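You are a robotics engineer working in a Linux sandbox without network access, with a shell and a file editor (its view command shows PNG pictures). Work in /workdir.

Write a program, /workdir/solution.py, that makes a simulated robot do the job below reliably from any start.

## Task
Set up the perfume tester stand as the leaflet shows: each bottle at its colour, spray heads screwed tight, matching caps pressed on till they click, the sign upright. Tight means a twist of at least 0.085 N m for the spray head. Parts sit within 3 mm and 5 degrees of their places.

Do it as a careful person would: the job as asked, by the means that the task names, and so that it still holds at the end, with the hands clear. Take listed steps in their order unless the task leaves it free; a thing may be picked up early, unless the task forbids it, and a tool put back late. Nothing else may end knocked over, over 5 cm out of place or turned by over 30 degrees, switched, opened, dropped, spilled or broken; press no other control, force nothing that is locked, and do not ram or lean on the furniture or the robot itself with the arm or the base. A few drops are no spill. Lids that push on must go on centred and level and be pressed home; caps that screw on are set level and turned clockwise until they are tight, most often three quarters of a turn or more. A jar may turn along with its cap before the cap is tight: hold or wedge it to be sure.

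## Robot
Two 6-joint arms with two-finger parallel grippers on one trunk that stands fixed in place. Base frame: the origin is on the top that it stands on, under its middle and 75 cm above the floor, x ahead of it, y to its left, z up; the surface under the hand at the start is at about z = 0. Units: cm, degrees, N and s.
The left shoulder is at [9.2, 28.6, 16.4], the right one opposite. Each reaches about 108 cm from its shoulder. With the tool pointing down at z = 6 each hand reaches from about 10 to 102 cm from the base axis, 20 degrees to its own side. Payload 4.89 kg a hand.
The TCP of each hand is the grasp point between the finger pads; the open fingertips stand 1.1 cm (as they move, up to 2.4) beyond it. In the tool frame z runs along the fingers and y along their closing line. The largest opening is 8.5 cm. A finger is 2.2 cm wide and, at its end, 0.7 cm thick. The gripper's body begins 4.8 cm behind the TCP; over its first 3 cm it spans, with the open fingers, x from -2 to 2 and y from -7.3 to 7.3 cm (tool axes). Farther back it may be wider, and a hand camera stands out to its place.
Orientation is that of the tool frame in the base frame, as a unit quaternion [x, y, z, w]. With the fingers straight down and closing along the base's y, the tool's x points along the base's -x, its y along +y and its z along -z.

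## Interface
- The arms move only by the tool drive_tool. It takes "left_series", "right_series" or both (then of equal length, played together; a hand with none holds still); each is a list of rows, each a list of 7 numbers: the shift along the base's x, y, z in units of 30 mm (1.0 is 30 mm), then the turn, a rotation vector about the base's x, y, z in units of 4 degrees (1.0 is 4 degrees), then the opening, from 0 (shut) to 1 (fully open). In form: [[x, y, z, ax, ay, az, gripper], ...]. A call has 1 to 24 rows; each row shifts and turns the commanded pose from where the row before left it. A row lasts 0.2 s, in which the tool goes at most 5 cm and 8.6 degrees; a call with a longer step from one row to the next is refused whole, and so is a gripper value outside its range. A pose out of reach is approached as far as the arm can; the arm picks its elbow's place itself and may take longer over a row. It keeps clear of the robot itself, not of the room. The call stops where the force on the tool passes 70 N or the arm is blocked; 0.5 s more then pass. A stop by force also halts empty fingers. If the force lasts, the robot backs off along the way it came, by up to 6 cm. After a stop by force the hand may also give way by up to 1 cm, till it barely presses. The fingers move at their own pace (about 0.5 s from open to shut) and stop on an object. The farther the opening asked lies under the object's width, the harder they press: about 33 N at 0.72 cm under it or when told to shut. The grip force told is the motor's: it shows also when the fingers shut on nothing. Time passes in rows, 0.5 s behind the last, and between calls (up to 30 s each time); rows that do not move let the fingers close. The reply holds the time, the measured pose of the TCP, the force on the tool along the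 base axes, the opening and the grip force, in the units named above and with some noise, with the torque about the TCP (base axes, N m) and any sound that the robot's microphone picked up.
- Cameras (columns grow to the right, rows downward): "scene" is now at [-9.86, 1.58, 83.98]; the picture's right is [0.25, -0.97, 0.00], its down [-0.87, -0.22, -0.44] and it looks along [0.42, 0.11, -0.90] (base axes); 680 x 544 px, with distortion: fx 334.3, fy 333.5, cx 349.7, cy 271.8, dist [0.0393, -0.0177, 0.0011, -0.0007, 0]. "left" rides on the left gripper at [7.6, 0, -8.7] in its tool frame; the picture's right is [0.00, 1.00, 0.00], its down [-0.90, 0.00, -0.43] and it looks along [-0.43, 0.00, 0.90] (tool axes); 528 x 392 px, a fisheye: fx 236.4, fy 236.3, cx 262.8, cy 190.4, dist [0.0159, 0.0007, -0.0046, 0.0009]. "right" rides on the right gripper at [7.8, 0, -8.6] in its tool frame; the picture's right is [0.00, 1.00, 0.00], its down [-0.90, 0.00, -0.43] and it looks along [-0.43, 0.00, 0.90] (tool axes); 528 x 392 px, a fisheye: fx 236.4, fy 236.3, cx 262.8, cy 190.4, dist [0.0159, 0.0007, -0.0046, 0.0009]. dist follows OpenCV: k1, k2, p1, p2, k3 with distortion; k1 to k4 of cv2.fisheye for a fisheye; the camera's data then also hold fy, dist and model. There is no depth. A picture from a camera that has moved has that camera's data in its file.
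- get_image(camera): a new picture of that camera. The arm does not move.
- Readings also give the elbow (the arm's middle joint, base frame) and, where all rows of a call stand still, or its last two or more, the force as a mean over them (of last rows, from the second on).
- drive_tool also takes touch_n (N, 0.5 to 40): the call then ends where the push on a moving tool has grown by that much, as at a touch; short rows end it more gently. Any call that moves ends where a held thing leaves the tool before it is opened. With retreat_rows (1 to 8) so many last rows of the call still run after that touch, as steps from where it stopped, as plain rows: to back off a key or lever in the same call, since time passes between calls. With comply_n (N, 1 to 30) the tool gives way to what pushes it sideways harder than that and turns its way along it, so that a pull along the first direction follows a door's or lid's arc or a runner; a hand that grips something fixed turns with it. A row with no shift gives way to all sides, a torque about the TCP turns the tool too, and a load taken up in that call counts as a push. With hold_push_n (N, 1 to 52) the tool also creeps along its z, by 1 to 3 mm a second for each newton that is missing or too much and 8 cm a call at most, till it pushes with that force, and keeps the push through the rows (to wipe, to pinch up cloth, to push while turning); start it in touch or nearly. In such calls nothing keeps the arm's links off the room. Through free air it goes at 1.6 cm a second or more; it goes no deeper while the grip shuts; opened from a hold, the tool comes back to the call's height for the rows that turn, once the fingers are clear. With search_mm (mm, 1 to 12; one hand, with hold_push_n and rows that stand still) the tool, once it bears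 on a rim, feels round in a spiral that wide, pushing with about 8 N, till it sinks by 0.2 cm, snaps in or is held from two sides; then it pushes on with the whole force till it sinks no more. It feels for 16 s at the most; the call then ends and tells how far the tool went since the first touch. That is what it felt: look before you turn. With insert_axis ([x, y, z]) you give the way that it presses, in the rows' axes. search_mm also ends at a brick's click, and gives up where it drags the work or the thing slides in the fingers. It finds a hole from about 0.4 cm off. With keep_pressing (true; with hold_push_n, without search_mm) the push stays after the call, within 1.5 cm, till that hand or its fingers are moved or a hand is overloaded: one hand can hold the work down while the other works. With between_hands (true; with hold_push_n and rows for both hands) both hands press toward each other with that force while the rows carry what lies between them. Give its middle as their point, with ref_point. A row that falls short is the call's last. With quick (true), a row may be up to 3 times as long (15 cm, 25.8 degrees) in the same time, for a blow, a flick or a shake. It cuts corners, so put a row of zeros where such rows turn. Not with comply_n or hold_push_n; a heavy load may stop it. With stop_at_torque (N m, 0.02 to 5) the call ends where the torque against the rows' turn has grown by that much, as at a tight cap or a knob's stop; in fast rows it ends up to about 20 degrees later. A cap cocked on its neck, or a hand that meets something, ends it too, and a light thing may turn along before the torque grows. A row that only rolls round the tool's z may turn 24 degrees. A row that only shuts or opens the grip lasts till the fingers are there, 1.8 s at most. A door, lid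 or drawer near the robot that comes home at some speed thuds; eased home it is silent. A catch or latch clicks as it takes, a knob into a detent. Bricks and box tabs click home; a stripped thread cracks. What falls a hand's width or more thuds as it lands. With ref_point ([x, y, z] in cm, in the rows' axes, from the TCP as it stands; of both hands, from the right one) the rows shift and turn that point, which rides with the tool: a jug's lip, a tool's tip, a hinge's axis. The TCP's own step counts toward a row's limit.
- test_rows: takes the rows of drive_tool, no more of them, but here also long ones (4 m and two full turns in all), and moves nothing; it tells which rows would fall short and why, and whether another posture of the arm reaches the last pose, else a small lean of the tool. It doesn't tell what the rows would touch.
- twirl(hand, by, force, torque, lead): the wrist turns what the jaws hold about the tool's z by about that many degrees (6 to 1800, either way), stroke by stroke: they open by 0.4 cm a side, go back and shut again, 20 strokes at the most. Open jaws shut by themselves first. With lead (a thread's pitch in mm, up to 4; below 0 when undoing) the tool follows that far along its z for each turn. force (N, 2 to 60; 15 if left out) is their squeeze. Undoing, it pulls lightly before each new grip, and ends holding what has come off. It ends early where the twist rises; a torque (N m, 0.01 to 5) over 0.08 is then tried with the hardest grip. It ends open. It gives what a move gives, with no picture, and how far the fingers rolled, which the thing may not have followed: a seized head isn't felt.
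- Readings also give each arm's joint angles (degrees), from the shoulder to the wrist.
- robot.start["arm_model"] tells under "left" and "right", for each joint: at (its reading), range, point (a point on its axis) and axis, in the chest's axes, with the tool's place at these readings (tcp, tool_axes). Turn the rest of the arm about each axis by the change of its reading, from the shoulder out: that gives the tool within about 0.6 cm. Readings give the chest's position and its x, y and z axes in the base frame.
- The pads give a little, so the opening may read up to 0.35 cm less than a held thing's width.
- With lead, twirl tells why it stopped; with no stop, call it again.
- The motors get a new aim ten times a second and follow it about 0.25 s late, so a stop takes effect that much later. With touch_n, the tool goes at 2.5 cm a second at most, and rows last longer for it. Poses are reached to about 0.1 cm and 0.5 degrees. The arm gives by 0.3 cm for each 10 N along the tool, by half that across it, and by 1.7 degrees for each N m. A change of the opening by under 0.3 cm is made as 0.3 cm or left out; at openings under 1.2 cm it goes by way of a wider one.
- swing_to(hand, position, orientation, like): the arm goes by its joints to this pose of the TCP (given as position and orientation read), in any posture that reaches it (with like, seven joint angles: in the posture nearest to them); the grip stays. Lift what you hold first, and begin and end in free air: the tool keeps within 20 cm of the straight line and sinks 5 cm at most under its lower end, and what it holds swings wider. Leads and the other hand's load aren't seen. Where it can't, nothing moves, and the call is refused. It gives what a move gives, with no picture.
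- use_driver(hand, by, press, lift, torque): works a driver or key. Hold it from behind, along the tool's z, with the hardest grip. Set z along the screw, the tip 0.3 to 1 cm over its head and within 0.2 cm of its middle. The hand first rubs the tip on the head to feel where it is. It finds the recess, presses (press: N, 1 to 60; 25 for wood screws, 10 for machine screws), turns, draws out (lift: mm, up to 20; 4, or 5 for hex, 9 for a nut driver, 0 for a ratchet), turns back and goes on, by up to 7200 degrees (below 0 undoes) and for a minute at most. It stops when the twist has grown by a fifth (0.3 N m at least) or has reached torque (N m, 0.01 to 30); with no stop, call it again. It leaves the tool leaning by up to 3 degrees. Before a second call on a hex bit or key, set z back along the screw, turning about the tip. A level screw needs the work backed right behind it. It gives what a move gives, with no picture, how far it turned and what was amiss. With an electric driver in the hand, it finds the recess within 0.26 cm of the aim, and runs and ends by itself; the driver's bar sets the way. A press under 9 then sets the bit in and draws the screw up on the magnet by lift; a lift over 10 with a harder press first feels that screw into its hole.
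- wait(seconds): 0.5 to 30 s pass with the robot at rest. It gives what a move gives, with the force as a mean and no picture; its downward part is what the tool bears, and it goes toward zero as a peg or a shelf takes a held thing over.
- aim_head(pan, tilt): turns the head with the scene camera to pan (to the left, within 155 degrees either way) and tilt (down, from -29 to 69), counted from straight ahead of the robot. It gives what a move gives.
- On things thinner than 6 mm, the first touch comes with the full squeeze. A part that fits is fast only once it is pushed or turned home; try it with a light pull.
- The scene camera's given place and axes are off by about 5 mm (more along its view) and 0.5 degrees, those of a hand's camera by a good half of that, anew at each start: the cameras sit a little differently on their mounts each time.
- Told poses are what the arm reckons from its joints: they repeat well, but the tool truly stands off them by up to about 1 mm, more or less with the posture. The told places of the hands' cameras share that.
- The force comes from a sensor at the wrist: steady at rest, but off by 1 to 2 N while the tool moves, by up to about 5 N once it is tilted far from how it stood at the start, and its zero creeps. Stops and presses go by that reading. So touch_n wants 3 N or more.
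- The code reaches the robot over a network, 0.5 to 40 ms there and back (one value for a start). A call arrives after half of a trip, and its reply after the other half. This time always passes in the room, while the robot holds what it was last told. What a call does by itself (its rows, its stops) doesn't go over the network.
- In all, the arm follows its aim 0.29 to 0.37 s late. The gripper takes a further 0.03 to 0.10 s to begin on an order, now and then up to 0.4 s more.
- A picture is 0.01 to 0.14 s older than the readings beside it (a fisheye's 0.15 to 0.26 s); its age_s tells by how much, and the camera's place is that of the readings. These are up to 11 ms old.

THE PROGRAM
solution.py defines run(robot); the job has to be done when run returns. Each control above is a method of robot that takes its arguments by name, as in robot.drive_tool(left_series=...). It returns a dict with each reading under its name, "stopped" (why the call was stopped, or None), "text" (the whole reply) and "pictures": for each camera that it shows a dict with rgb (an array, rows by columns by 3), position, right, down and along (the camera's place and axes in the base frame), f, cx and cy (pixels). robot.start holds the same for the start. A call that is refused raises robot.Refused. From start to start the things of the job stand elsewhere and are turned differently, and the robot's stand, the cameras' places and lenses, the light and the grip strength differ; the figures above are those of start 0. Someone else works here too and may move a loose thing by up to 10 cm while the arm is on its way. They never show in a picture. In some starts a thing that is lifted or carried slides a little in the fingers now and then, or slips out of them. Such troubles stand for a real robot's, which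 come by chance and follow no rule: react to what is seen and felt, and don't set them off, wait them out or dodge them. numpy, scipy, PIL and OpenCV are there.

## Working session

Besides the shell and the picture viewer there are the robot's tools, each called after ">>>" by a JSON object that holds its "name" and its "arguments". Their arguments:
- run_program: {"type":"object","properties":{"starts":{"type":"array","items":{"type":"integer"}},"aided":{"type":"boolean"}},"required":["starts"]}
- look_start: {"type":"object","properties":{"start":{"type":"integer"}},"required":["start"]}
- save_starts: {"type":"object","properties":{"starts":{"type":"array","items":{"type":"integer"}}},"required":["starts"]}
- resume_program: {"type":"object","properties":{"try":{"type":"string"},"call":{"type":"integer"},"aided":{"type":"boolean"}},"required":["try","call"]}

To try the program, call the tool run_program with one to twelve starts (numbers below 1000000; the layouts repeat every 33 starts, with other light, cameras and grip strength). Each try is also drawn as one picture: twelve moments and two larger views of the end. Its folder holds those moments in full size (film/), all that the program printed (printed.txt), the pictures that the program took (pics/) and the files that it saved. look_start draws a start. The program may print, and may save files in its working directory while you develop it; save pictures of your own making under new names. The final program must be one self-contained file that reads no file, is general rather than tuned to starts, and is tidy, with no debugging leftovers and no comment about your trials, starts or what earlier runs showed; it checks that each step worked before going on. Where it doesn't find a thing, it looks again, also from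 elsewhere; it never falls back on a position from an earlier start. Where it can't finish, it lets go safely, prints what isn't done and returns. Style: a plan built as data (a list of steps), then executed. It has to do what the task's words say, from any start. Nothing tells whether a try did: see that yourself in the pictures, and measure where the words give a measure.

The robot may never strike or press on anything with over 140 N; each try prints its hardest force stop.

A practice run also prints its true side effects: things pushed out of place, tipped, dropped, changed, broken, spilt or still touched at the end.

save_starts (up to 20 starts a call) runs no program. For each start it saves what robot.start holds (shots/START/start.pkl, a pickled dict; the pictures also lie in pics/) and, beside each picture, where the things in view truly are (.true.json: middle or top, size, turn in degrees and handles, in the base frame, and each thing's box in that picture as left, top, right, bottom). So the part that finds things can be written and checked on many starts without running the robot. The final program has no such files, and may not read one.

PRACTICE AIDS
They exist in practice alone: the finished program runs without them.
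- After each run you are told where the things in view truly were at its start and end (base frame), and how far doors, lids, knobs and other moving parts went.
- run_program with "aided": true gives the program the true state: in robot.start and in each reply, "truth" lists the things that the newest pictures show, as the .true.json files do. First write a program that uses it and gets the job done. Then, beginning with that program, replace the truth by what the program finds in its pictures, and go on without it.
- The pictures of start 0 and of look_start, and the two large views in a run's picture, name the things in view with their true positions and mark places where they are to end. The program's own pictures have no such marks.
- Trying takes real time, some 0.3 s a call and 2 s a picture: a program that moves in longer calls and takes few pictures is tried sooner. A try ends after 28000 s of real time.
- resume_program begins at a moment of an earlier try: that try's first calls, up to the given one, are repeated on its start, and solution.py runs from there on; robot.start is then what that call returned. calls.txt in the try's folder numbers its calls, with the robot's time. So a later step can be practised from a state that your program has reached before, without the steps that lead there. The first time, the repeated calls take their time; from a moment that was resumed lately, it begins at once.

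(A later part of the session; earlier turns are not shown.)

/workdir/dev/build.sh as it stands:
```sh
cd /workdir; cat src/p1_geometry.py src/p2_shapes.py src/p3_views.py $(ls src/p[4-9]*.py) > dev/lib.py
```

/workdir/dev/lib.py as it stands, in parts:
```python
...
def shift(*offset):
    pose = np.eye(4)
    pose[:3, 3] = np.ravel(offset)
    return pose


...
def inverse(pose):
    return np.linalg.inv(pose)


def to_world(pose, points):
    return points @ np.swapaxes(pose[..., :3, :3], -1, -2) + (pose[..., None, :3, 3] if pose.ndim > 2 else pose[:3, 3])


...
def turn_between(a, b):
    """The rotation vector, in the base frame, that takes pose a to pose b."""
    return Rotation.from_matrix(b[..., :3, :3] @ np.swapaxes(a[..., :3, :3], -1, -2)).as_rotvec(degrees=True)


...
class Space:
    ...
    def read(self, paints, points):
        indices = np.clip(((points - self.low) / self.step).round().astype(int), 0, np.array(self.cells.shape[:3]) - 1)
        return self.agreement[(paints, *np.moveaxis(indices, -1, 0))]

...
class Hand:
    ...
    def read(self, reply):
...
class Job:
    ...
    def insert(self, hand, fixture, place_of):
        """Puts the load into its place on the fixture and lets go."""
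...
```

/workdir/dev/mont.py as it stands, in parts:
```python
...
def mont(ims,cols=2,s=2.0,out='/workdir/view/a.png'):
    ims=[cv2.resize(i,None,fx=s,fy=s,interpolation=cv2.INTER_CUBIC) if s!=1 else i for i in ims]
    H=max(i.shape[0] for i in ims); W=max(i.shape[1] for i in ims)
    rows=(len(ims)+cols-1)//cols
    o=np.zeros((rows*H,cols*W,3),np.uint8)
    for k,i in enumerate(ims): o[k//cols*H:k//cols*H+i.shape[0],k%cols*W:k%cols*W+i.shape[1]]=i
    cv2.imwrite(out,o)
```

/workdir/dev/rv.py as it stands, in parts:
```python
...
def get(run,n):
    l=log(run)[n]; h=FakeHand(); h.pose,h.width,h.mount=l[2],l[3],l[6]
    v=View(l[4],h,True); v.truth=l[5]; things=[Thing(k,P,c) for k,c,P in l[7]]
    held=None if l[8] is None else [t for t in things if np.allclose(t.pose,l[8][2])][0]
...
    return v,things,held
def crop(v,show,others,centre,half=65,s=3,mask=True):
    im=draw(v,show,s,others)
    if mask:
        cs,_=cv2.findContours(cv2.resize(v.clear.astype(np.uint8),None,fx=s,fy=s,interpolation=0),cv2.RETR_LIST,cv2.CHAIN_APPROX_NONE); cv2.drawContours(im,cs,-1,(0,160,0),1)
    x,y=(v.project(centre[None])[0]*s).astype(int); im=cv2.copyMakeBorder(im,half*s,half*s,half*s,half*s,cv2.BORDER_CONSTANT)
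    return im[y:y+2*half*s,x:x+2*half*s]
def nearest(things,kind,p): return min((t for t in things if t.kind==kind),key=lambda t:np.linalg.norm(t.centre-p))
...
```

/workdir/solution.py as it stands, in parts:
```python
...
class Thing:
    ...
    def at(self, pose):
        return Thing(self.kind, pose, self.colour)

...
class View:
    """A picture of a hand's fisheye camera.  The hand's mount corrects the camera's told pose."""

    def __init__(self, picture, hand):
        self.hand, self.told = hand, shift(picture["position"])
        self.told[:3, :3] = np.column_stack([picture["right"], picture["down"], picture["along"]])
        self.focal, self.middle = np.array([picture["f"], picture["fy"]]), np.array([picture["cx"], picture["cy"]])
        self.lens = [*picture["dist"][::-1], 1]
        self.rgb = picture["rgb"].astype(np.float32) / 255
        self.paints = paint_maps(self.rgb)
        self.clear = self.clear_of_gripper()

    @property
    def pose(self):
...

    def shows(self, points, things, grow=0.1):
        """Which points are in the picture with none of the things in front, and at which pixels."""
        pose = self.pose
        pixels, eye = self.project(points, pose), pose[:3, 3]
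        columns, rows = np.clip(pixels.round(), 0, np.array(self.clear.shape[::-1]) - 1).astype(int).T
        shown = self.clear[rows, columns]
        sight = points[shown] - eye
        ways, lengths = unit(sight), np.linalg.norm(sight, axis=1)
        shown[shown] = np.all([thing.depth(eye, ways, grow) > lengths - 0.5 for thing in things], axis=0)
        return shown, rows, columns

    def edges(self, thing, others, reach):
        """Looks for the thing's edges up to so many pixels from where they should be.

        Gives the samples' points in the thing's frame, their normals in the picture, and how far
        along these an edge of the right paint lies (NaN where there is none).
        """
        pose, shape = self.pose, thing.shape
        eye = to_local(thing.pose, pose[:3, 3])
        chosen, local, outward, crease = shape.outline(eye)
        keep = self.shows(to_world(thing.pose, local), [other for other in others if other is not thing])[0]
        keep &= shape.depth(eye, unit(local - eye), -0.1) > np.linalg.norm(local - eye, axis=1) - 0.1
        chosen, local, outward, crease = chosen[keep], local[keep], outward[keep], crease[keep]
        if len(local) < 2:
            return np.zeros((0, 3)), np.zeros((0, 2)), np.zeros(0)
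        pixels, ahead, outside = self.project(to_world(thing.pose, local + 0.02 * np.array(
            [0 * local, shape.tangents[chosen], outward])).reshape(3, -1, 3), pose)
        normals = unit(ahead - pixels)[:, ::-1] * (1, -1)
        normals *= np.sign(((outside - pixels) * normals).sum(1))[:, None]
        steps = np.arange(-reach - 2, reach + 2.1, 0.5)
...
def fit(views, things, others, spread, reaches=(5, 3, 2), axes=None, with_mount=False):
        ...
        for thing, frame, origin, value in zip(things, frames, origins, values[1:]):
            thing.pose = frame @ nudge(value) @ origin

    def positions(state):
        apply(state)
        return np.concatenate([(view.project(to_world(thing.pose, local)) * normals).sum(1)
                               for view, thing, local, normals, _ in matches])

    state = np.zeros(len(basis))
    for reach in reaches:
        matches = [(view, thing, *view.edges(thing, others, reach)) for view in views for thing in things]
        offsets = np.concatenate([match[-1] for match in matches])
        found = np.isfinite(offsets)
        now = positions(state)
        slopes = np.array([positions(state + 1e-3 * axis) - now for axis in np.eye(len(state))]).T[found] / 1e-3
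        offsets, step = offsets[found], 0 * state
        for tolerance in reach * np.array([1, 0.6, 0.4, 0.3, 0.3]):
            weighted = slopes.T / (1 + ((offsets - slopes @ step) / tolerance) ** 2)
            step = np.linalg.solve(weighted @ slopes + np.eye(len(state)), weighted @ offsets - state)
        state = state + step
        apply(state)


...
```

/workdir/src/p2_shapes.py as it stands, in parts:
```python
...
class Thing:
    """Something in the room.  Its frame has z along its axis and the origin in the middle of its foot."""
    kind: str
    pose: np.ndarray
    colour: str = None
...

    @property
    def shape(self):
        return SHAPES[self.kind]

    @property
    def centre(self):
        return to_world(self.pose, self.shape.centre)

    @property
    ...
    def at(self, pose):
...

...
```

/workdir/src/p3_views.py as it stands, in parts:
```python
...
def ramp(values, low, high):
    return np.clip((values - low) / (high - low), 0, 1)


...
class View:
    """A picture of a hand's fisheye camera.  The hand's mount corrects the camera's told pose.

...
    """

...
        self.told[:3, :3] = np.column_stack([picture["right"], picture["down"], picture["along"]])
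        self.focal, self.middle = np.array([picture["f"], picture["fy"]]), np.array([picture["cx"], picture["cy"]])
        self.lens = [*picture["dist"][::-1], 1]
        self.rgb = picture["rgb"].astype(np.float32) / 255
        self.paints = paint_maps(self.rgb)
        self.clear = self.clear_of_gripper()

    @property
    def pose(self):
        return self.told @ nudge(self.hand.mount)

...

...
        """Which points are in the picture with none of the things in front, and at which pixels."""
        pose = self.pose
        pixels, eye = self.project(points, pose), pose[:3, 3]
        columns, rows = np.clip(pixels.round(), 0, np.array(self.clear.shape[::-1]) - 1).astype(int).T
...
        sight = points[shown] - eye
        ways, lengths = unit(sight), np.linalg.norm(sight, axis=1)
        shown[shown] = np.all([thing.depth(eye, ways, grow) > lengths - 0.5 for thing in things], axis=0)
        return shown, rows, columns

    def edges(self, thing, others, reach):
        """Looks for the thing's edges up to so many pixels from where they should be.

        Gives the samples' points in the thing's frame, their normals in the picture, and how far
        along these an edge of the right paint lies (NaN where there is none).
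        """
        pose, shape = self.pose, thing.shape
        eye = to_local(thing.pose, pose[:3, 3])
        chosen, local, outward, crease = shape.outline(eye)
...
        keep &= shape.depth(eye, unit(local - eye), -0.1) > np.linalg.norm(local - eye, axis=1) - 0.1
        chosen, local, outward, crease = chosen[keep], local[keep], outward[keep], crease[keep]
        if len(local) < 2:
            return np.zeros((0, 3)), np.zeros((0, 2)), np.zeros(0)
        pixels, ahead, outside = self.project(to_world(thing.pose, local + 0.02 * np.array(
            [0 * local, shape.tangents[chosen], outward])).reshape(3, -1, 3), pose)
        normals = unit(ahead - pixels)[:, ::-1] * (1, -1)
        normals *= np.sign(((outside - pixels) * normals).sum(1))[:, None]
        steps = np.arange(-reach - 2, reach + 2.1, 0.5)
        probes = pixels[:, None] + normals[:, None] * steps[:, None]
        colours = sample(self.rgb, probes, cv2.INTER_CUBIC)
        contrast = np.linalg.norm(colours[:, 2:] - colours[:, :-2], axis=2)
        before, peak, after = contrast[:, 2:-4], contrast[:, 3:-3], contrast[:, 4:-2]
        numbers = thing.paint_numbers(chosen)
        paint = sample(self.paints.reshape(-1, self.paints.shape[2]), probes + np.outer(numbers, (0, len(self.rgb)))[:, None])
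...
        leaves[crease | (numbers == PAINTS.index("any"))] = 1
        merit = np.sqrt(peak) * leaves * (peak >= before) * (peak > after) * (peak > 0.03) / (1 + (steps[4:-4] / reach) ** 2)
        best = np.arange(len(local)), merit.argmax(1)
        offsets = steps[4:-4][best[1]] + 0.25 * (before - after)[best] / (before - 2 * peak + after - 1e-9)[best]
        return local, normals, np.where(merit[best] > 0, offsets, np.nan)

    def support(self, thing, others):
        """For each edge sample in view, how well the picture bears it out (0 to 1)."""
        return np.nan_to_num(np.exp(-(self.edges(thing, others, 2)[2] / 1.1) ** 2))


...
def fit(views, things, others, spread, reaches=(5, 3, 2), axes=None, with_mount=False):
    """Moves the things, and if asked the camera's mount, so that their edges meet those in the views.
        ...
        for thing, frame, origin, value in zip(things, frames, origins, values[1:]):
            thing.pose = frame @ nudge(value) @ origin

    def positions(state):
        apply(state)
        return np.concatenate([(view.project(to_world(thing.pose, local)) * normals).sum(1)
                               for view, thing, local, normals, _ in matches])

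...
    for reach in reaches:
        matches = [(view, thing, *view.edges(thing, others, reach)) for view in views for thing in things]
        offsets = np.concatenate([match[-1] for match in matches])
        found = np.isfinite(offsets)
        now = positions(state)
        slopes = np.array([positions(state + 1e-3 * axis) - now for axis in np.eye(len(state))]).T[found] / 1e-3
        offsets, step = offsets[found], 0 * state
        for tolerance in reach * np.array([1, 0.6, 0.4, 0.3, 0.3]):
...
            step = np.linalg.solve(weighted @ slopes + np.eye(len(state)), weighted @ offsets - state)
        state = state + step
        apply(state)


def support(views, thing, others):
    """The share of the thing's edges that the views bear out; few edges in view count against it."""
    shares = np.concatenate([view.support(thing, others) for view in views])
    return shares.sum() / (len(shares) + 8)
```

View /workdir/view/a.png

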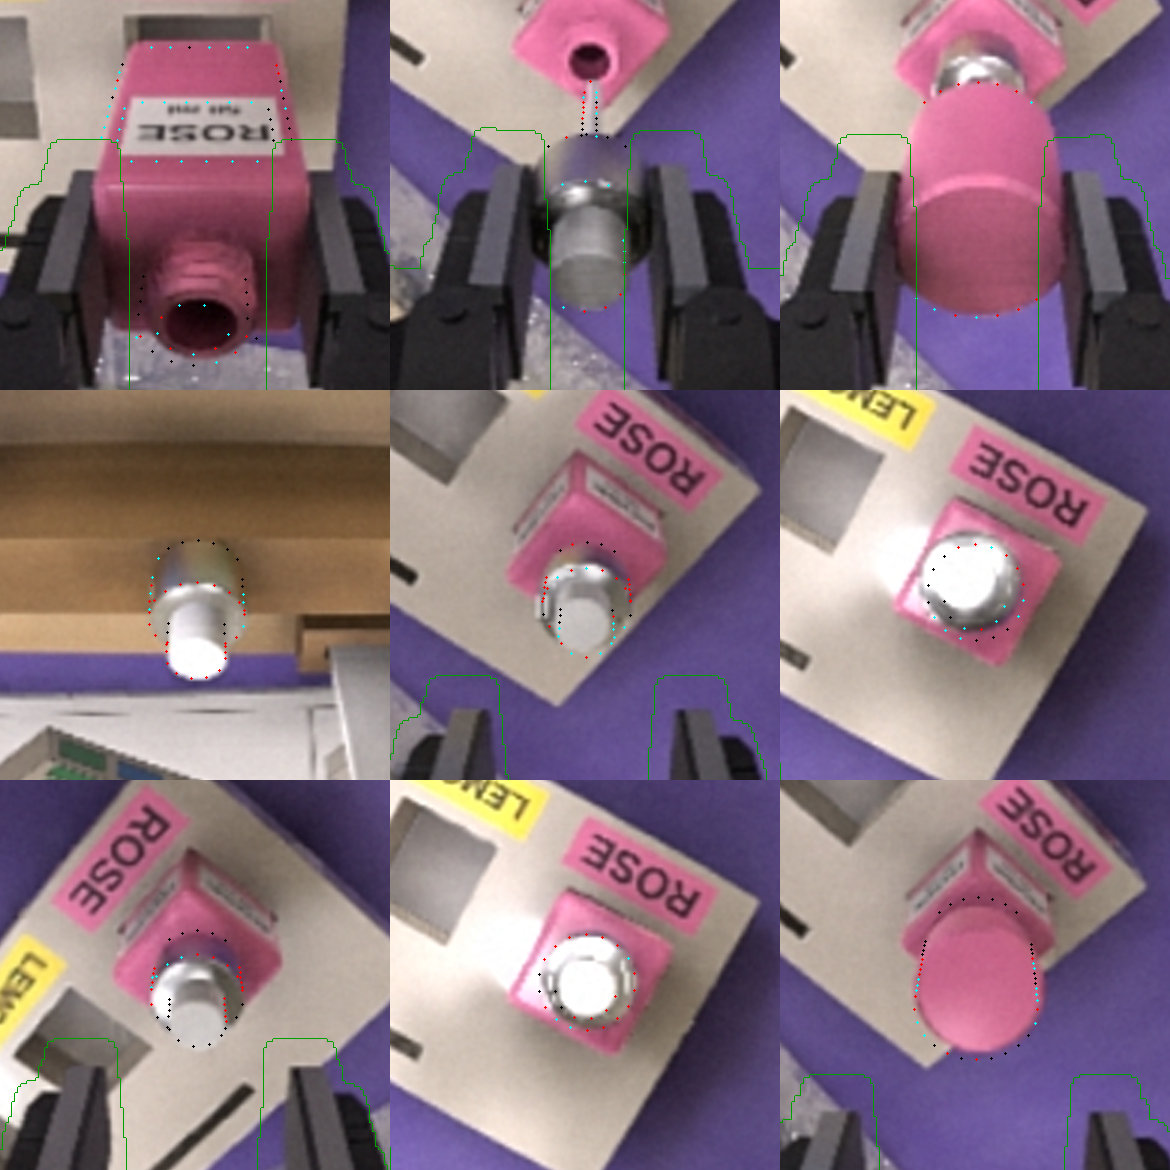

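```bash
cd /workdir && python - <<'EOF'
p='/workdir/src/p3_views.py'; s=open(p).read()
s=s.replace('''    """A picture of a hand's fisheye camera.  The hand's mount corrects the camera's told pose."""

    def __init__(self, picture, hand):
        self.hand, self.told = hand, shift(picture["position"])
''','''    """A picture of a hand's fisheye camera.  The hand's mount corrects the camera's told pose.

    In a close one, things are known to be about where they are looked for, and edges count whatever their paint.
    """

    def __init__(self, picture, hand, close=False):
        self.hand, self.close, self.held, self.told = hand, close, None, shift(picture["position"])
''')
s=s.replace("""    def shows(self, points, things, grow=0.1):""","""    def shows(self, points, things, held=False, grow=0.1):""")
s=s.replace("""        shown = self.clear[rows, columns]
""","""        shown = self.clear[rows, columns] | held
""")
s=s.replace("""[other for other in others if other is not thing])[0]
        keep &=""","""[other for other in others if other is not thing], thing.held)[0]
        keep &=""")
s=s.replace("ramp(paint[:, 1:-7] - paint[:, 7:-1], 0.05, 0.4)","np.maximum(ramp(paint[:, 1:-7] - paint[:, 7:-1], 0.05, 0.4), 0.35 * self.close)")
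s=s.replace("self.hand, self.close, self.held, self.told = hand, close, None, shift","self.hand, self.close, self.told = hand, close, shift")
s=s.replace("""            weighted = slopes.T / (1 + ((offsets - slopes @ step) / tolerance) ** 2)
""","""            weighted = trust * slopes.T / (1 + ((offsets - slopes @ step) / tolerance) ** 2)
""")
s=s.replace("""    state = np.zeros(len(basis))
""","""    state, trust = np.zeros(len(basis)), 0.2 if views[0].close else 1.0  # errors along one edge are much alike
""")
open(p,'w').write(s)
p='/workdir/src/p2_shapes.py'; s=open(p).read()
s=s.replace("""    colour: str = None

    @property""","""    colour: str = None
    held: bool = False

    @property""")
s=s.replace("return Thing(self.kind, pose, self.colour)","return Thing(self.kind, pose, self.colour, self.held)")
open(p,'w').write(s)
p='/workdir/dev/rv.py'; s=open(p).read()
s=s.replace("View(l[4],h)","View(l[4],h,True)").replace("    return v,things,held","    if held: held.held=True\n    return v,things,held")
open(p,'w').write(s)
EOF
sh dev/build.sh; cat > /tmp/d.py <<'EOF'
import sys; sys.path.insert(0,'/workdir/dev')
from rv import *
ims=[]
for n,n0 in ((11,11),(14,14),(15,14),(16,14),(30,30),(31,30)):
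    v,T,held=get('012',n); v0,_,h0=get('012',n0); P=v.hand.pose@inverse(v0.hand.pose)@h0.pose; O=[t for t in T if t is not held]
    for sp in ((0.15,0.05,0.01,0.2,0.2,0.5),(0.12,0.05,0.3,0.2,2,0.5),(0.5,0.05,0.5,0.2,10,0.5)):
        t=held.at(P); c=t.centre; fit([v],[t],O,sp,(6,4,3,2),axes=v.hand.pose)
        print(n,(t.centre-c)@v.hand.pose[:3,:3],turn_between(P,t.pose)@v.hand.pose[:3,:3],'s%.2f'%support([v],t,O),end=' | ')
        if sp[2]==0.01 and n in(11,14,30): ims.append(crop(v,[t],O,to_world(t.pose,Z*4),half=65,s=3,mask=False))
    print()
for n,k in ((10,'bottle'),(12,'bottle'),(13,'head'),(17,'head'),(18,'head'),(19,'head'),(27,'head'),(28,'head'),(29,'cap')):
    v,T,_=get('012',n); t=nearest(T,k,to_world(v.hand.pose,Z*10)); O=[o for o in T if o is not t]; a=t.at(t.pose); fit([v],[a],O,(0.1,0.1,0.3,1,1,2) if n not in(10,13,29) else (0.5,0.5,0.05,1,1,10),(8,5,3,2)); F=[]
    for d in ((5,0),(0,5),(-5,0),(0,-5),(3,3),(-3,-3)):
        b=t.at(shift(*d,0)@t.pose); fit([v],[b],T,(0.5,0.5,0.05,1,1,10),(8,5,3,2)); F.append(support([v],b,T))
    print(n,k,a.centre-t.centre,'s%.2f'%support([v],a,O),'false',np.array(F))
mont(ims,3,1)
EOF
python /tmp/d.py
```

```text
11 [0.12 0.1  0.  ] [0.03 0.   0.13] s0.65 | 11 [0.07 0.1  0.11] [0.03 0.52 0.11] s0.68 | 11 [0.09 0.1  0.1 ] [0.03 0.65 0.11] s0.69 | 
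14 [0.03 0.05 0.  ] [ 0.02  0.   -0.  ] s0.57 | 14 [-0.    0.06  0.05] [ 0.02  0.19 -0.  ] s0.60 | 14 [-0.05  0.06  0.13] [ 0.02  0.75 -0.  ] s0.58 | 
15 [0.05 0.05 0.  ] [ 0.01 -0.   -0.  ] s0.62 | 15 [0.01 0.06 0.07] [ 0.02  0.06 -0.  ] s0.62 | 15 [0.   0.06 0.14] [ 0.02  1.04 -0.  ] s0.60 | 
16 [0.04 0.03 0.  ] [ 0.02 -0.   -0.  ] s0.66 | 16 [0.01 0.03 0.06] [ 0.02  0.2  -0.  ] s0.63 | 16 [-0.02  0.04  0.12] [ 0.02  0.66 -0.  ] s0.65 | 
30 [0.03 0.04 0.  ] [-0. -0. -0.] s0.56 | 30 [0.01 0.04 0.04] [-0.01 -0.15 -0.  ] s0.55 | 30 [0.02 0.04 0.02] [-0.01 -0.75 -0.  ] s0.55 | 
31 [0.05 0.02 0.  ] [-0.01 -0.01 -0.  ] s0.55 | 31 [-0.    0.03  0.08] [-0.   -0.27 -0.  ] s0.58 | 31 [0.04 0.03 0.04] [ 0.   -1.96 -0.  ] s0.66 | 
10 bottle [0.05 0.02 0.01] s0.81 false [0.26 0.3  0.15 0.26 0.26 0.25]
12 bottle [-0.03  0.02  0.01] s0.79 false [0.01 0.37 0.14 0.17 0.12 0.15]
13 head [0.03 0.05 0.  ] s0.64 false [0.19 0.36 0.04 0.13 0.38 0.06]
17 head [-0.02 -0.02 -0.02] s0.55 false [0.02 0.31 0.19 0.07 0.08 0.07]
18 head [-0.08  0.03 -0.07] s0.41 false [0.08 0.08 0.34 0.14 0.27 0.19]
19 head [-0.01 -0.04  0.07] s0.69 false [0.17 0.22 0.08 0.04 0.31 0.19]
27 head [ 0.02  0.01 -0.05] s0.54 false [0.01 0.07 0.32 0.13 0.14 0.19]
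28 head [ 0.01  0.   -0.01] s0.70 false [0.04 0.23 0.15 0.09 0.11 0.09]
29 cap [ 0.04  0.07 -0.  ] s0.77 false [0.39 0.24 0.13 0.64 0.22 0.17]
```

View /workdir/view/a.png

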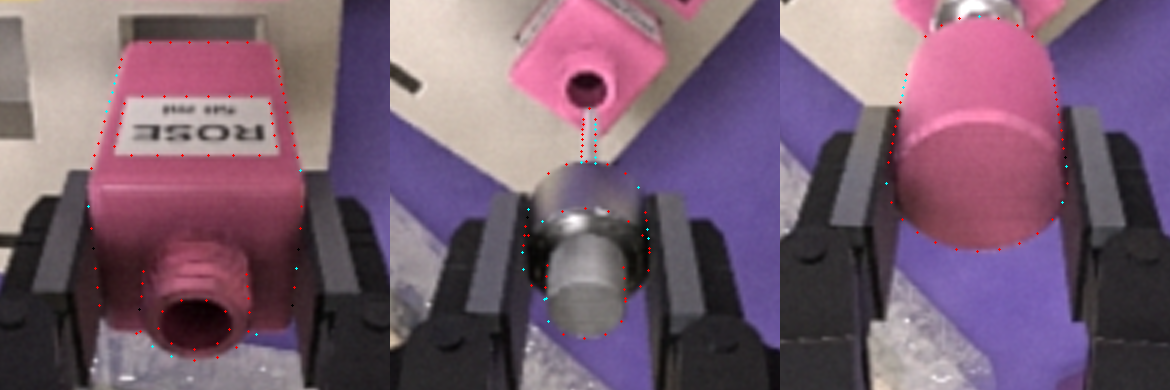

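```bash
cd /workdir && ls . src dev runs && wc -l src/* && cat src/p1_geometry.py src/p2_shapes.py
```

```text
.:
dev
pics
runs
shots
solution.py
src
start0
view

dev:
all_parts.sh
base0.py
base1.py
base2.py
build.sh
cam0.py
data.py
exp6.py
hooks.py
layouts.py
lib.py
m1.py
m2.py
m3.py
meas.py
mk.sh
mont.py
offline.py
par.pkl
par2.pkl
par3.pkl
rv.py
short.py
show.py
survey2.py
survey_prog.py
t_crop.py
t_find.py
t_parts.py
t_plan.py
t_self.py
table0.pkl
table4.pkl
table5.pkl
table9.pkl

runs:
003_start0
004_start0
005_start0
006_start0
007_start0
008_start0
009_start0
010_start33
010_start34
010_start35
010_start36
011_start39
011_start40
011_start42
011_start43
011_start44
011_start50
011_start54
011_start61
011_start62
011_start65
012_start0

src:
p1_geometry.py
p2_shapes.py
p3_views.py
p4_finding.py
p5_arm.py
p6_hand.py
p7_scene.py
p8_planner.py
p9_job.py
   84 src/p1_geometry.py
  229 src/p2_shapes.py
  186 src/p3_views.py
  192 src/p4_finding.py
  141 src/p5_arm.py
  118 src/p6_hand.py
  280 src/p7_scene.py
  139 src/p8_planner.py
  298 src/p9_job.py
 1667 total
"""Sets up the perfume tester stand: bottles, spray heads, caps and sign, in the leaflet's order.

The hand cameras find every thing by fitting its outline to the pictures.  A small planner picks
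grasps and routes that keep clear of all that was seen; parts that lie awkwardly are first moved
or stood up.  Lengths are in cm, angles in degrees, and poses are 4 x 4 matrices in the base frame.
"""
from dataclasses import dataclass
from functools import lru_cache
from itertools import product

import cv2
import numpy as np
from scipy import ndimage
from scipy.spatial.transform import Rotation

X, Y, Z = np.eye(3)


class Setback(Exception):
    """A move or a check went wrong; the step can be tried again after a new look."""


# ---------------------------------------------------------------------------------- poses

def unit(vectors):
    return vectors / (np.linalg.norm(vectors, axis=-1, keepdims=True) + 1e-12)


def shift(*offset):
    pose = np.eye(4)
    pose[:3, 3] = np.ravel(offset)
    return pose


def turn(axis, degrees):
    pose = np.eye(4)
    pose[:3, :3] = Rotation.from_rotvec(unit(np.asarray(axis, float)) * degrees, degrees=True).as_matrix()
    return pose


def turn_about(point, axis, degrees):
    return shift(point) @ turn(axis, degrees) @ shift(-np.asarray(point))


def turn_onto(source, target):
    """The shortest turn that takes one direction onto another."""
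    axis = np.cross(source, target)
    return turn(axis if np.linalg.norm(axis) > 1e-9 else X, angle_between(source, target))


def inverse(pose):
    return np.linalg.inv(pose)


def to_world(pose, points):
    return points @ np.swapaxes(pose[..., :3, :3], -1, -2) + (pose[..., None, :3, 3] if pose.ndim > 2 else pose[:3, 3])


def to_local(pose, points):
    return (points - pose[:3, 3]) @ pose[:3, :3]


def angle_between(a, b):
    return np.degrees(np.arccos(np.clip((unit(a) * unit(b)).sum(-1), -1, 1)))


def turn_between(a, b):
    """The rotation vector, in the base frame, that takes pose a to pose b."""
    return Rotation.from_matrix(b[..., :3, :3] @ np.swapaxes(a[..., :3, :3], -1, -2)).as_rotvec(degrees=True)


def tilt(pose):
    return angle_between(pose[..., :3, 2], Z)


def heading(vector):
    return np.degrees(np.arctan2(vector[1], vector[0]))


def pointing_down(position, yaw=0.0):
    """A tool pose with the fingers down; at yaw 0 the camera is on the side of the robot."""
    return shift(position) @ turn(Z, yaw) @ turn(Y, 180)


# ---------------------------------------------------------------------------------- shapes

COLOURS = ("pink", "yellow", "blue", "green")
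BOTTLE_WIDTH, BOTTLE_SHOULDER, BOTTLE_HEIGHT = 3.6, 6.23, 7.6
CAP_WIDTH, CAP_HEIGHT = 3.27, 3.8
COLLAR_WIDTH, COLLAR_FOOT, COLLAR_TOP, HEAD_HEIGHT = 2.36, 4.57, 6.23, 7.6
SIGN_WIDTH, SIGN_THICKNESS, SIGN_HEIGHT = 12.0, 0.5, 15.0
STAND_TOP, POCKET_FLOOR, SLOT_FLOOR = 3.6, 1.2, 1.6
POCKET_PITCH, POCKET_ROW, LABEL_ROW, SLOT_ROW = 6.4, -1.2, -4.5, 4.4
BOARD_TOP, RACK_ROW, RACK_TOP, RACK_PITCH = 0.8, 4.3, 5.8, 7.2
HOLDER_ROW, HOLDER_MIDDLE, HOLDER_TOP = 10.5, 7.0, 2.6


class Shape:
    """Solids to keep clear of and edge samples to find in pictures, in a thing's own frame.

    An edge sample has a point, a tangent, the normals of its two faces, a radius of rounding, the
    direction that leaves its paint, and the name of that paint ("own" is the thing's colour).
    """

    def __init__(self):
        self.solids, self._samples = [], []

    def edge(self, points, tangent, faces, outward, paint, radius=0.0):
        vectors = [np.broadcast_to(np.asarray(v, float), points.shape) for v in (points, tangent, *faces, outward)]
        self._samples.append((*vectors, np.full(len(points), radius), np.full(len(points), paint, object)))

    def line(self, a, b, faces, outward, paint, radius=0.0, spacing=0.45):
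        count = int(np.clip(np.linalg.norm(b - a) / spacing, 1, 16))
        steps = (np.arange(count) + 0.5) / count
        self.edge(a + (b - a) * (0.04 + 0.92 * steps)[:, None], unit(b - a), faces, outward, paint, radius)

    def ring(self, centre, radius, paint, up=Z, rounding=0.0, flat=False):
        angles = np.linspace(0, 2 * np.pi, int(np.clip(16 * radius, 4, 24)), endpoint=False)
        radial = np.outer(np.cos(angles), X) + np.outer(np.sin(angles), Y)
        faces, outward = ((up, up), radial) if flat else ((up, radial), up + radial)
        self.edge(centre + radial * (radius - rounding) - up * rounding, np.cross(Z, radial), faces, outward, paint, rounding)

    def patch(self, centre, u, v, paint):
        normal = unit(np.cross(u, v))
        for side, along in ((u, v), (-u, v), (v, u), (-v, u)):
            self.line(centre + side - along, centre + side + along, (normal, normal), unit(side), paint)

    def box(self, low, high, paint, rounding=0.0):
        centre, half = np.add(high, low) / 2, np.subtract(high, low) / 2
        self.solids.append((False, centre, half))
        for k, a, b in product(range(3), (1, -1), (1, -1)):
            along, first, second = np.roll(np.eye(3), -k, axis=0) * [[1], [a], [b]]
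            middle, reach = centre + (first + second) * (half - rounding), along * (half - rounding)
            self.line(middle - reach, middle + reach, (first, second), first + second, paint, rounding)

    def cylinder(self, low, high, radius, paint, ends=(-1, 1), rounding=0.0):
        self.solids.append((True, Z * (low + high) / 2, np.array([radius, radius, (high - low) / 2])))
        for side in (1, -1):
            self.line(Z * low, Z * high, (0 * Z, 0 * Z), side * X, paint, side * radius, spacing=0.3)
        for end in ends:
            self.ring(Z * (high if end > 0 else low), radius, paint, Z * end, rounding if end > 0 else 0.0)

    def finished(self):
        (self.points, self.tangents, self.first, self.second, self.outward,
         self.radii, self.paints) = (np.concatenate(column) for column in zip(*self._samples))
        corners = np.array([c + s * h for _, c, h in self.solids for s in (1, -1)])
        self.centre = (corners.max(0) + corners.min(0)) / 2
        self.reach = np.linalg.norm(corners.max(0) - self.centre)
        return self

    def distance(self, points):
        """Signed distance from points of the own frame to the solids."""
        nearest = np.inf
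        for is_round, centre, half in self.solids:
            x, y, z = np.moveaxis(np.abs(points - centre), -1, 0)
            gaps = (np.hypot(x, y) - half[0], z - half[2]) if is_round else (x - half[0], y - half[1], z - half[2])
            outside = np.sqrt(sum(np.maximum(gap, 0) ** 2 for gap in gaps))
            nearest = np.minimum(nearest, outside + np.minimum(np.maximum.reduce(gaps), 0))
        return nearest

    def depth(self, eye, ways, grow):
        """How far each ray from the eye goes till it meets the solids, grown by so much."""
        nearest, ways = np.full(len(ways), np.inf), ways + 1e-9
        for is_round, centre, half in self.solids:
            start, half = eye - centre, half + grow
            a, b = (-half - start) / ways, (half - start) / ways
            enter, leave = np.minimum(a, b).max(1), np.maximum(a, b).min(1)
            if is_round:
                square, mixed = (ways[:, :2] ** 2).sum(1), ways[:, :2] @ start[:2]
                root = np.sqrt(np.maximum(mixed ** 2 - square * (start[:2] @ start[:2] - half[0] ** 2), 0))
                enter, leave = np.maximum(enter, (-mixed - root) / square), np.minimum(leave, (root - mixed) / square)
            nearest = np.where((leave > enter) & (enter > 0), np.minimum(nearest, enter), nearest)
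        return nearest

    def outline(self, eye):
        """The edge samples that face the eye: their numbers, points and ways out of their paint."""
        sight = eye - self.points
        across = np.cross(self.tangents, sight)
        span, length = np.linalg.norm(across, axis=1), np.linalg.norm(sight, axis=1)
        limb = ~self.first.any(1)
        toward = unit(np.cross(across, self.tangents))
        across = unit(across) * np.sign(np.where(limb, self.radii, (across * self.outward).sum(1)))[:, None]
        radii = np.abs(self.radii)[:, None]
        points = self.points + radii * unit(across + toward * radii / span[:, None])
        first, second = ((sight * face).sum(1) / length for face in (self.first, self.second))
        flat = (self.first == self.second).all(1)
        shown = limb | (np.maximum(first, second) > 0.2) & (flat | (first * second < 0) | (self.radii == 0))
        crease = ~flat & (np.minimum(first, second) > 0)
        chosen = np.flatnonzero(shown & (span > 0.3 * length))
        return chosen, points[chosen], across[chosen], crease[chosen]


def pocket_x(colour):
    return (COLOURS.index(colour) - 1.5) * POCKET_PITCH


def bottle_shape():
    shape, half = Shape(), BOTTLE_WIDTH / 2
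    shape.box((-half, -half, 0), (half, half, BOTTLE_SHOULDER), "own", rounding=0.32)
    shape.cylinder(BOTTLE_SHOULDER, BOTTLE_HEIGHT, 0.88, "own", ends=(1,), rounding=0.05)
    shape.ring(Z * BOTTLE_HEIGHT, 0.57, "dark", flat=True)
    for face in (X, -X, Y, -Y):
        shape.patch(face * half + Z * 4.25, np.cross(Z, face) * 1.41, Z * 1.13, "white")
    return shape.finished()


def cap_shape():
    shape = Shape()
    shape.cylinder(0, CAP_HEIGHT, CAP_WIDTH / 2, "own", rounding=0.19)
    return shape.finished()


def head_shape():
    shape = Shape()
    shape.cylinder(0, COLLAR_FOOT, 0.16, "grey", ends=(-1,))
    shape.cylinder(COLLAR_FOOT, COLLAR_TOP, COLLAR_WIDTH / 2, "grey")
    shape.cylinder(COLLAR_TOP, HEAD_HEIGHT, 0.69, "grey", ends=(1,), rounding=0.07)
    return shape.finished()


def sign_shape():
    shape, half = Shape(), np.array([SIGN_WIDTH, SIGN_THICKNESS, 0]) / 2
    shape.box(-half, half + Z * SIGN_HEIGHT, "grey")
    for face in (Y, -Y):
        shape.patch(face * half + Z * 13.53, np.cross(Z, face) * 5.77, Z * 1.25, "dark")
    return shape.finished()


def stand_shape():
    shape = Shape()
    shape.box((-13.5, -5.8, 0), (13.5, 5.8, STAND_TOP), "grey")
    for colour in COLOURS:
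        shape.patch(np.array([pocket_x(colour), POCKET_ROW, STAND_TOP]), X * 1.87, Y * 1.87, "any")
        shape.patch(np.array([pocket_x(colour), LABEL_ROW, STAND_TOP]), X * 2.49, Y * 0.89, colour)
    shape.patch(np.array([0, SLOT_ROW, STAND_TOP]), X * 6.05, Y * 0.29, "dark")
    return shape.finished()


def board_shape():
    shape = Shape()
    shape.box((-12.5, -14.5, 0), (12.5, 14.5, BOARD_TOP), "wood")
    shape.box((RACK_ROW - 1.3, -13.5, BOARD_TOP), (RACK_ROW + 1.3, 13.5, RACK_TOP), "any")
    shape.box((HOLDER_ROW - 1.1, HOLDER_MIDDLE - 7, BOARD_TOP), (HOLDER_ROW + 1.1, HOLDER_MIDDLE + 7, HOLDER_TOP), "any")
    for k in range(4):
        shape.ring(np.array([RACK_ROW, (k - 1.5) * RACK_PITCH, RACK_TOP]), 0.41, "dark", flat=True)
    return shape.finished()


def mast_shape():
    shape = Shape()
    shape.cylinder(0, 90, 6.0, "dark")
    return shape.finished()


SHAPES = {"bottle": bottle_shape(), "cap": cap_shape(), "head": head_shape(), "sign": sign_shape(),
          "stand": stand_shape(), "board": board_shape(), "mast": mast_shape()}


@dataclass(eq=False)
class Thing:
    """Something in the room.  Its frame has z along its axis and the origin in the middle of its foot."""
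    kind: str
    pose: np.ndarray
    colour: str = None
    held: bool = False

    @property
    def shape(self):
        return SHAPES[self.kind]

    @property
    def centre(self):
        return to_world(self.pose, self.shape.centre)

    @property
    def axis(self):
        return self.pose[:3, 2]

    def paint_numbers(self, samples):
        return np.array([PAINTS.index(self.colour if name == "own" else name) for name in self.shape.paints[samples]])

    def at(self, pose):
        return Thing(self.kind, pose, self.colour, self.held)

    def distance(self, points):
        return self.shape.distance(to_local(self.pose, points))

    def depth(self, eye, ways, grow):
        depths, sight = np.full(len(ways), np.inf), self.centre - eye
        near = np.flatnonzero(sight @ sight - (ways @ sight) ** 2 < (self.shape.reach + grow) ** 2)
        if len(near):
            depths[near] = self.shape.depth(to_local(self.pose, eye), ways[near] @ self.pose[:3, :3], grow)
        return depths

    def __str__(self):
        name = "spray head" if self.kind == "head" else self.kind
        return f"{self.colour} {name}" if self.colour else name


@lru_cache
def hull_points(kind):
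    """Points on the surface of a part, to keep it clear of other things while it is carried."""
    points = []
    for is_round, centre, half in SHAPES[kind].solids:
        axes = [np.linspace(-1, 1, int(np.ceil(2 * h / 1.3)) + 1) for h in half]
        if is_round:
            grid = [(np.cos(a), np.sin(a), z) for a in np.arange(8) * np.pi / 4 for z in axes[2]]
        else:
            grid = [p for p in product(*axes) if np.abs(p).max() == 1]
        points.append(centre + half * np.array(grid))
    return np.concatenate(points)
```

```bash
cd /workdir && cat src/p3_views.py
```

```text
# ---------------------------------------------------------------------------------- pictures

HUES = {"pink": (292, 362, 0.12), "yellow": (43, 75, 0.15), "blue": (178, 228, 0.18), "green": (95, 168, 0.15),
        "wood": (12, 43, 0.2), "cloth": (238, 284, 0.2)}
PAINTS = (*HUES, "grey", "white", "dark", "any")
CLOTH_TINT = np.array([0.70, 0.58, 1.0])


def ramp(values, low, high):
    return np.clip((values - low) / (high - low), 0, 1)


def paint_maps(rgb):
    """How well each pixel shows each of PAINTS, with the colour cast taken from the table cloth."""
    hue, saturation, value = cv2.split(cv2.cvtColor(rgb, cv2.COLOR_RGB2HSV))
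    cloth = (np.abs(hue - 262) < 24) & (saturation > 0.28) & (value > 0.3) & (value < 0.97)
    if cloth.sum() > 2000:
        gains = CLOTH_TINT / np.median(rgb[cloth] / rgb[cloth][:, 2:], axis=0)
        gains = (gains / gains.max()).astype(np.float32)
        rgb = rgb * (gains + (1 - gains) * rgb ** 8)
    hue, saturation, value = cv2.split(cv2.cvtColor(cv2.GaussianBlur(rgb, (0, 0), 0.6), cv2.COLOR_RGB2HSV))
    lit, glare = ramp(value, 0.08, 0.16), 0.45 * ramp(rgb.min(2), 0.8, 0.95)
    hue -= 11 * (hue < 70) * ramp(rgb[..., 0], 0.9, 0.98) * ramp(-saturation, -0.6, -0.4)  # overexposed wood turns yellow
    maps = [ramp((high - low) / 2 - np.abs((hue - (high + low) / 2 + 180) % 360 - 180), -3, 3)
            * ramp(saturation, pale, pale + 0.12) * lit for low, high, pale in HUES.values()]
    maps[:len(COLOURS)] = np.maximum(maps[:len(COLOURS)], glare)
    return np.array(maps + [ramp(-saturation, -0.32, -0.14) * lit, 2 * rgb.min(2), -2 * rgb.max(2), 0 * hue])


def nudge(values):
    """The pose that shifts by the first three values and turns by the last three."""
    pose = shift(values[:3])
    pose[:3, :3] = Rotation.from_rotvec(values[3:], degrees=True).as_matrix()
    return pose


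def sample(image, pixels, method=cv2.INTER_LINEAR):
    return cv2.remap(image, pixels.astype(np.float32), None, method, borderMode=cv2.BORDER_REPLICATE)


class View:
    """A picture of a hand's fisheye camera.  The hand's mount corrects the camera's told pose.

    In a close one, things are known to be about where they are looked for, and edges count whatever their paint.
    """

    def __init__(self, picture, hand, close=False):
        self.hand, self.close, self.told = hand, close, shift(picture["position"])
        self.told[:3, :3] = np.column_stack([picture["right"], picture["down"], picture["along"]])
        self.focal, self.middle = np.array([picture["f"], picture["fy"]]), np.array([picture["cx"], picture["cy"]])
        self.lens = [*picture["dist"][::-1], 1]
        self.rgb = picture["rgb"].astype(np.float32) / 255
        self.paints = paint_maps(self.rgb)
        self.clear = self.clear_of_gripper()

    @property
    def pose(self):
        return self.told @ nudge(self.hand.mount)

    def project(self, points, pose=None):
        local = to_local(self.pose if pose is None else pose, points)
        off_axis = np.hypot(local[..., :1], local[..., 1:2]) + 1e-9
        angle = np.arctan2(off_axis, local[..., 2:])
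        bent = angle * np.polyval(self.lens, np.minimum(angle, 1.2) ** 2)
        return self.middle + self.focal * local[..., :2] * bent / off_axis

    def clear_of_gripper(self):
        """The pixels inside the lens's circle that the gripper doesn't cover."""
        balls = gripper_balls(round(self.hand.width, 1))
        centres = to_world(self.hand.pose, balls[:, :3])
        ahead = to_local(self.pose, centres)[:, 2] > 2.5
        sizes = self.focal[0] * np.maximum(balls[:, 3], 0.1) / np.linalg.norm(centres - self.pose[:3, 3], axis=1)
        covered, clear = np.zeros((2, *self.rgb.shape[:2]), np.uint8)
        for pixel, size in zip(self.project(centres[ahead]), sizes[ahead]):
            cv2.circle(covered, pixel.round().astype(int), int(size) + 2, 1, -1)
        cv2.circle(clear, self.middle.astype(int), int(1.06 * self.focal[0]), 1, -1)
        clear[cv2.morphologyEx(np.maximum.accumulate(covered), cv2.MORPH_CLOSE, np.ones((13, 13))) > 0] = 0
        return cv2.erode(clear, np.ones((5, 5)), borderValue=0) > 0

    def cover(self, thing):
        """Leaves out the pixels of a thing that rides with the hand."""
        outline = cv2.convexHull(self.project(to_world(thing.pose, hull_points(thing.kind))).astype(np.int32))
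        self.clear &= cv2.fillConvexPoly(np.zeros(self.clear.shape, np.uint8), outline, 1) == 0

    def shows(self, points, things, held=False, grow=0.1):
        """Which points are in the picture with none of the things in front, and at which pixels."""
        pose = self.pose
        pixels, eye = self.project(points, pose), pose[:3, 3]
        columns, rows = np.clip(pixels.round(), 0, np.array(self.clear.shape[::-1]) - 1).astype(int).T
        shown = self.clear[rows, columns] | held
        sight = points[shown] - eye
        ways, lengths = unit(sight), np.linalg.norm(sight, axis=1)
        shown[shown] = np.all([thing.depth(eye, ways, grow) > lengths - 0.5 for thing in things], axis=0)
        return shown, rows, columns

    def edges(self, thing, others, reach):
        """Looks for the thing's edges up to so many pixels from where they should be.

        Gives the samples' points in the thing's frame, their normals in the picture, and how far
        along these an edge of the right paint lies (NaN where there is none).
        """
        pose, shape = self.pose, thing.shape
        eye = to_local(thing.pose, pose[:3, 3])
        chosen, local, outward, crease = shape.outline(eye)
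        keep = self.shows(to_world(thing.pose, local), [other for other in others if other is not thing], thing.held)[0]
        keep &= shape.depth(eye, unit(local - eye), -0.1) > np.linalg.norm(local - eye, axis=1) - 0.1
        chosen, local, outward, crease = chosen[keep], local[keep], outward[keep], crease[keep]
        if len(local) < 2:
            return np.zeros((0, 3)), np.zeros((0, 2)), np.zeros(0)
        pixels, ahead, outside = self.project(to_world(thing.pose, local + 0.02 * np.array(
            [0 * local, shape.tangents[chosen], outward])).reshape(3, -1, 3), pose)
        normals = unit(ahead - pixels)[:, ::-1] * (1, -1)
        normals *= np.sign(((outside - pixels) * normals).sum(1))[:, None]
        steps = np.arange(-reach - 2, reach + 2.1, 0.5)
        probes = pixels[:, None] + normals[:, None] * steps[:, None]
        colours = sample(self.rgb, probes, cv2.INTER_CUBIC)
        contrast = np.linalg.norm(colours[:, 2:] - colours[:, :-2], axis=2)
        before, peak, after = contrast[:, 2:-4], contrast[:, 3:-3], contrast[:, 4:-2]
        numbers = thing.paint_numbers(chosen)
        paint = sample(self.paints.reshape(-1, self.paints.shape[2]), probes + np.outer(numbers, (0, len(self.rgb)))[:, None])
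        leaves = np.maximum(ramp(paint[:, 1:-7] - paint[:, 7:-1], 0.05, 0.4), 0.35 * self.close)
        leaves[crease | (numbers == PAINTS.index("any"))] = 1
        merit = np.sqrt(peak) * leaves * (peak >= before) * (peak > after) * (peak > 0.03) / (1 + (steps[4:-4] / reach) ** 2)
        best = np.arange(len(local)), merit.argmax(1)
        offsets = steps[4:-4][best[1]] + 0.25 * (before - after)[best] / (before - 2 * peak + after - 1e-9)[best]
        return local, normals, np.where(merit[best] > 0, offsets, np.nan)

    def support(self, thing, others):
        """For each edge sample in view, how well the picture bears it out (0 to 1)."""
        return np.nan_to_num(np.exp(-(self.edges(thing, others, 2)[2] / 1.1) ** 2))


# ---------------------------------------------------------------------------------- fitting

FREE = (1, 1, 1, 15, 15, 15)
SLIDING = (1, 1, 0, 0, 0, 15)
RESTING = (1, 1, 0.05, 1, 1, 15)
IN_GRIP = (0.6, 0.03, 0.6, 0.25, 10, 0.5)
MOUNT = (0.4, 0.4, 0.6, 0.4, 0.4, 0.4)


def fit(views, things, others, spread, reaches=(5, 3, 2), axes=None, with_mount=False):
    """Moves the things, and if asked the camera's mount, so that their edges meet those in the views.

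    The spread tells how far a thing may be off along and about the given axes (the base's by default).
    """
    hand, others = views[0].hand, [*others, *(thing for thing in things if thing not in others)]
    frames = [shift(thing.centre) for thing in things]
    for frame in frames:
        frame[:3, :3] = np.eye(3) if axes is None else axes[:3, :3]
    origins, mount = [inverse(frame) @ thing.pose for frame, thing in zip(frames, things)], hand.mount
    scale = np.concatenate([np.multiply(MOUNT, with_mount), np.tile(spread, len(things))])
    basis = np.diag(scale)[scale > 0]

    def apply(state):
        values = (state @ basis).reshape(-1, 6)
        hand.mount = mount + values[0]
        for thing, frame, origin, value in zip(things, frames, origins, values[1:]):
            thing.pose = frame @ nudge(value) @ origin

    def positions(state):
        apply(state)
        return np.concatenate([(view.project(to_world(thing.pose, local)) * normals).sum(1)
                               for view, thing, local, normals, _ in matches])

    state, trust = np.zeros(len(basis)), 0.2 if views[0].close else 1.0  # errors along one edge are much alike
    for reach in reaches:
        matches = [(view, thing, *view.edges(thing, others, reach)) for view in views for thing in things]
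        offsets = np.concatenate([match[-1] for match in matches])
        found = np.isfinite(offsets)
        now = positions(state)
        slopes = np.array([positions(state + 1e-3 * axis) - now for axis in np.eye(len(state))]).T[found] / 1e-3
        offsets, step = offsets[found], 0 * state
        for tolerance in reach * np.array([1, 0.6, 0.4, 0.3, 0.3]):
            weighted = trust * slopes.T / (1 + ((offsets - slopes @ step) / tolerance) ** 2)
            step = np.linalg.solve(weighted @ slopes + np.eye(len(state)), weighted @ offsets - state)
        state = state + step
        apply(state)


def support(views, thing, others):
    """The share of the thing's edges that the views bear out; few edges in view count against it."""
    shares = np.concatenate([view.support(thing, others) for view in views])
    return shares.sum() / (len(shares) + 8)
```

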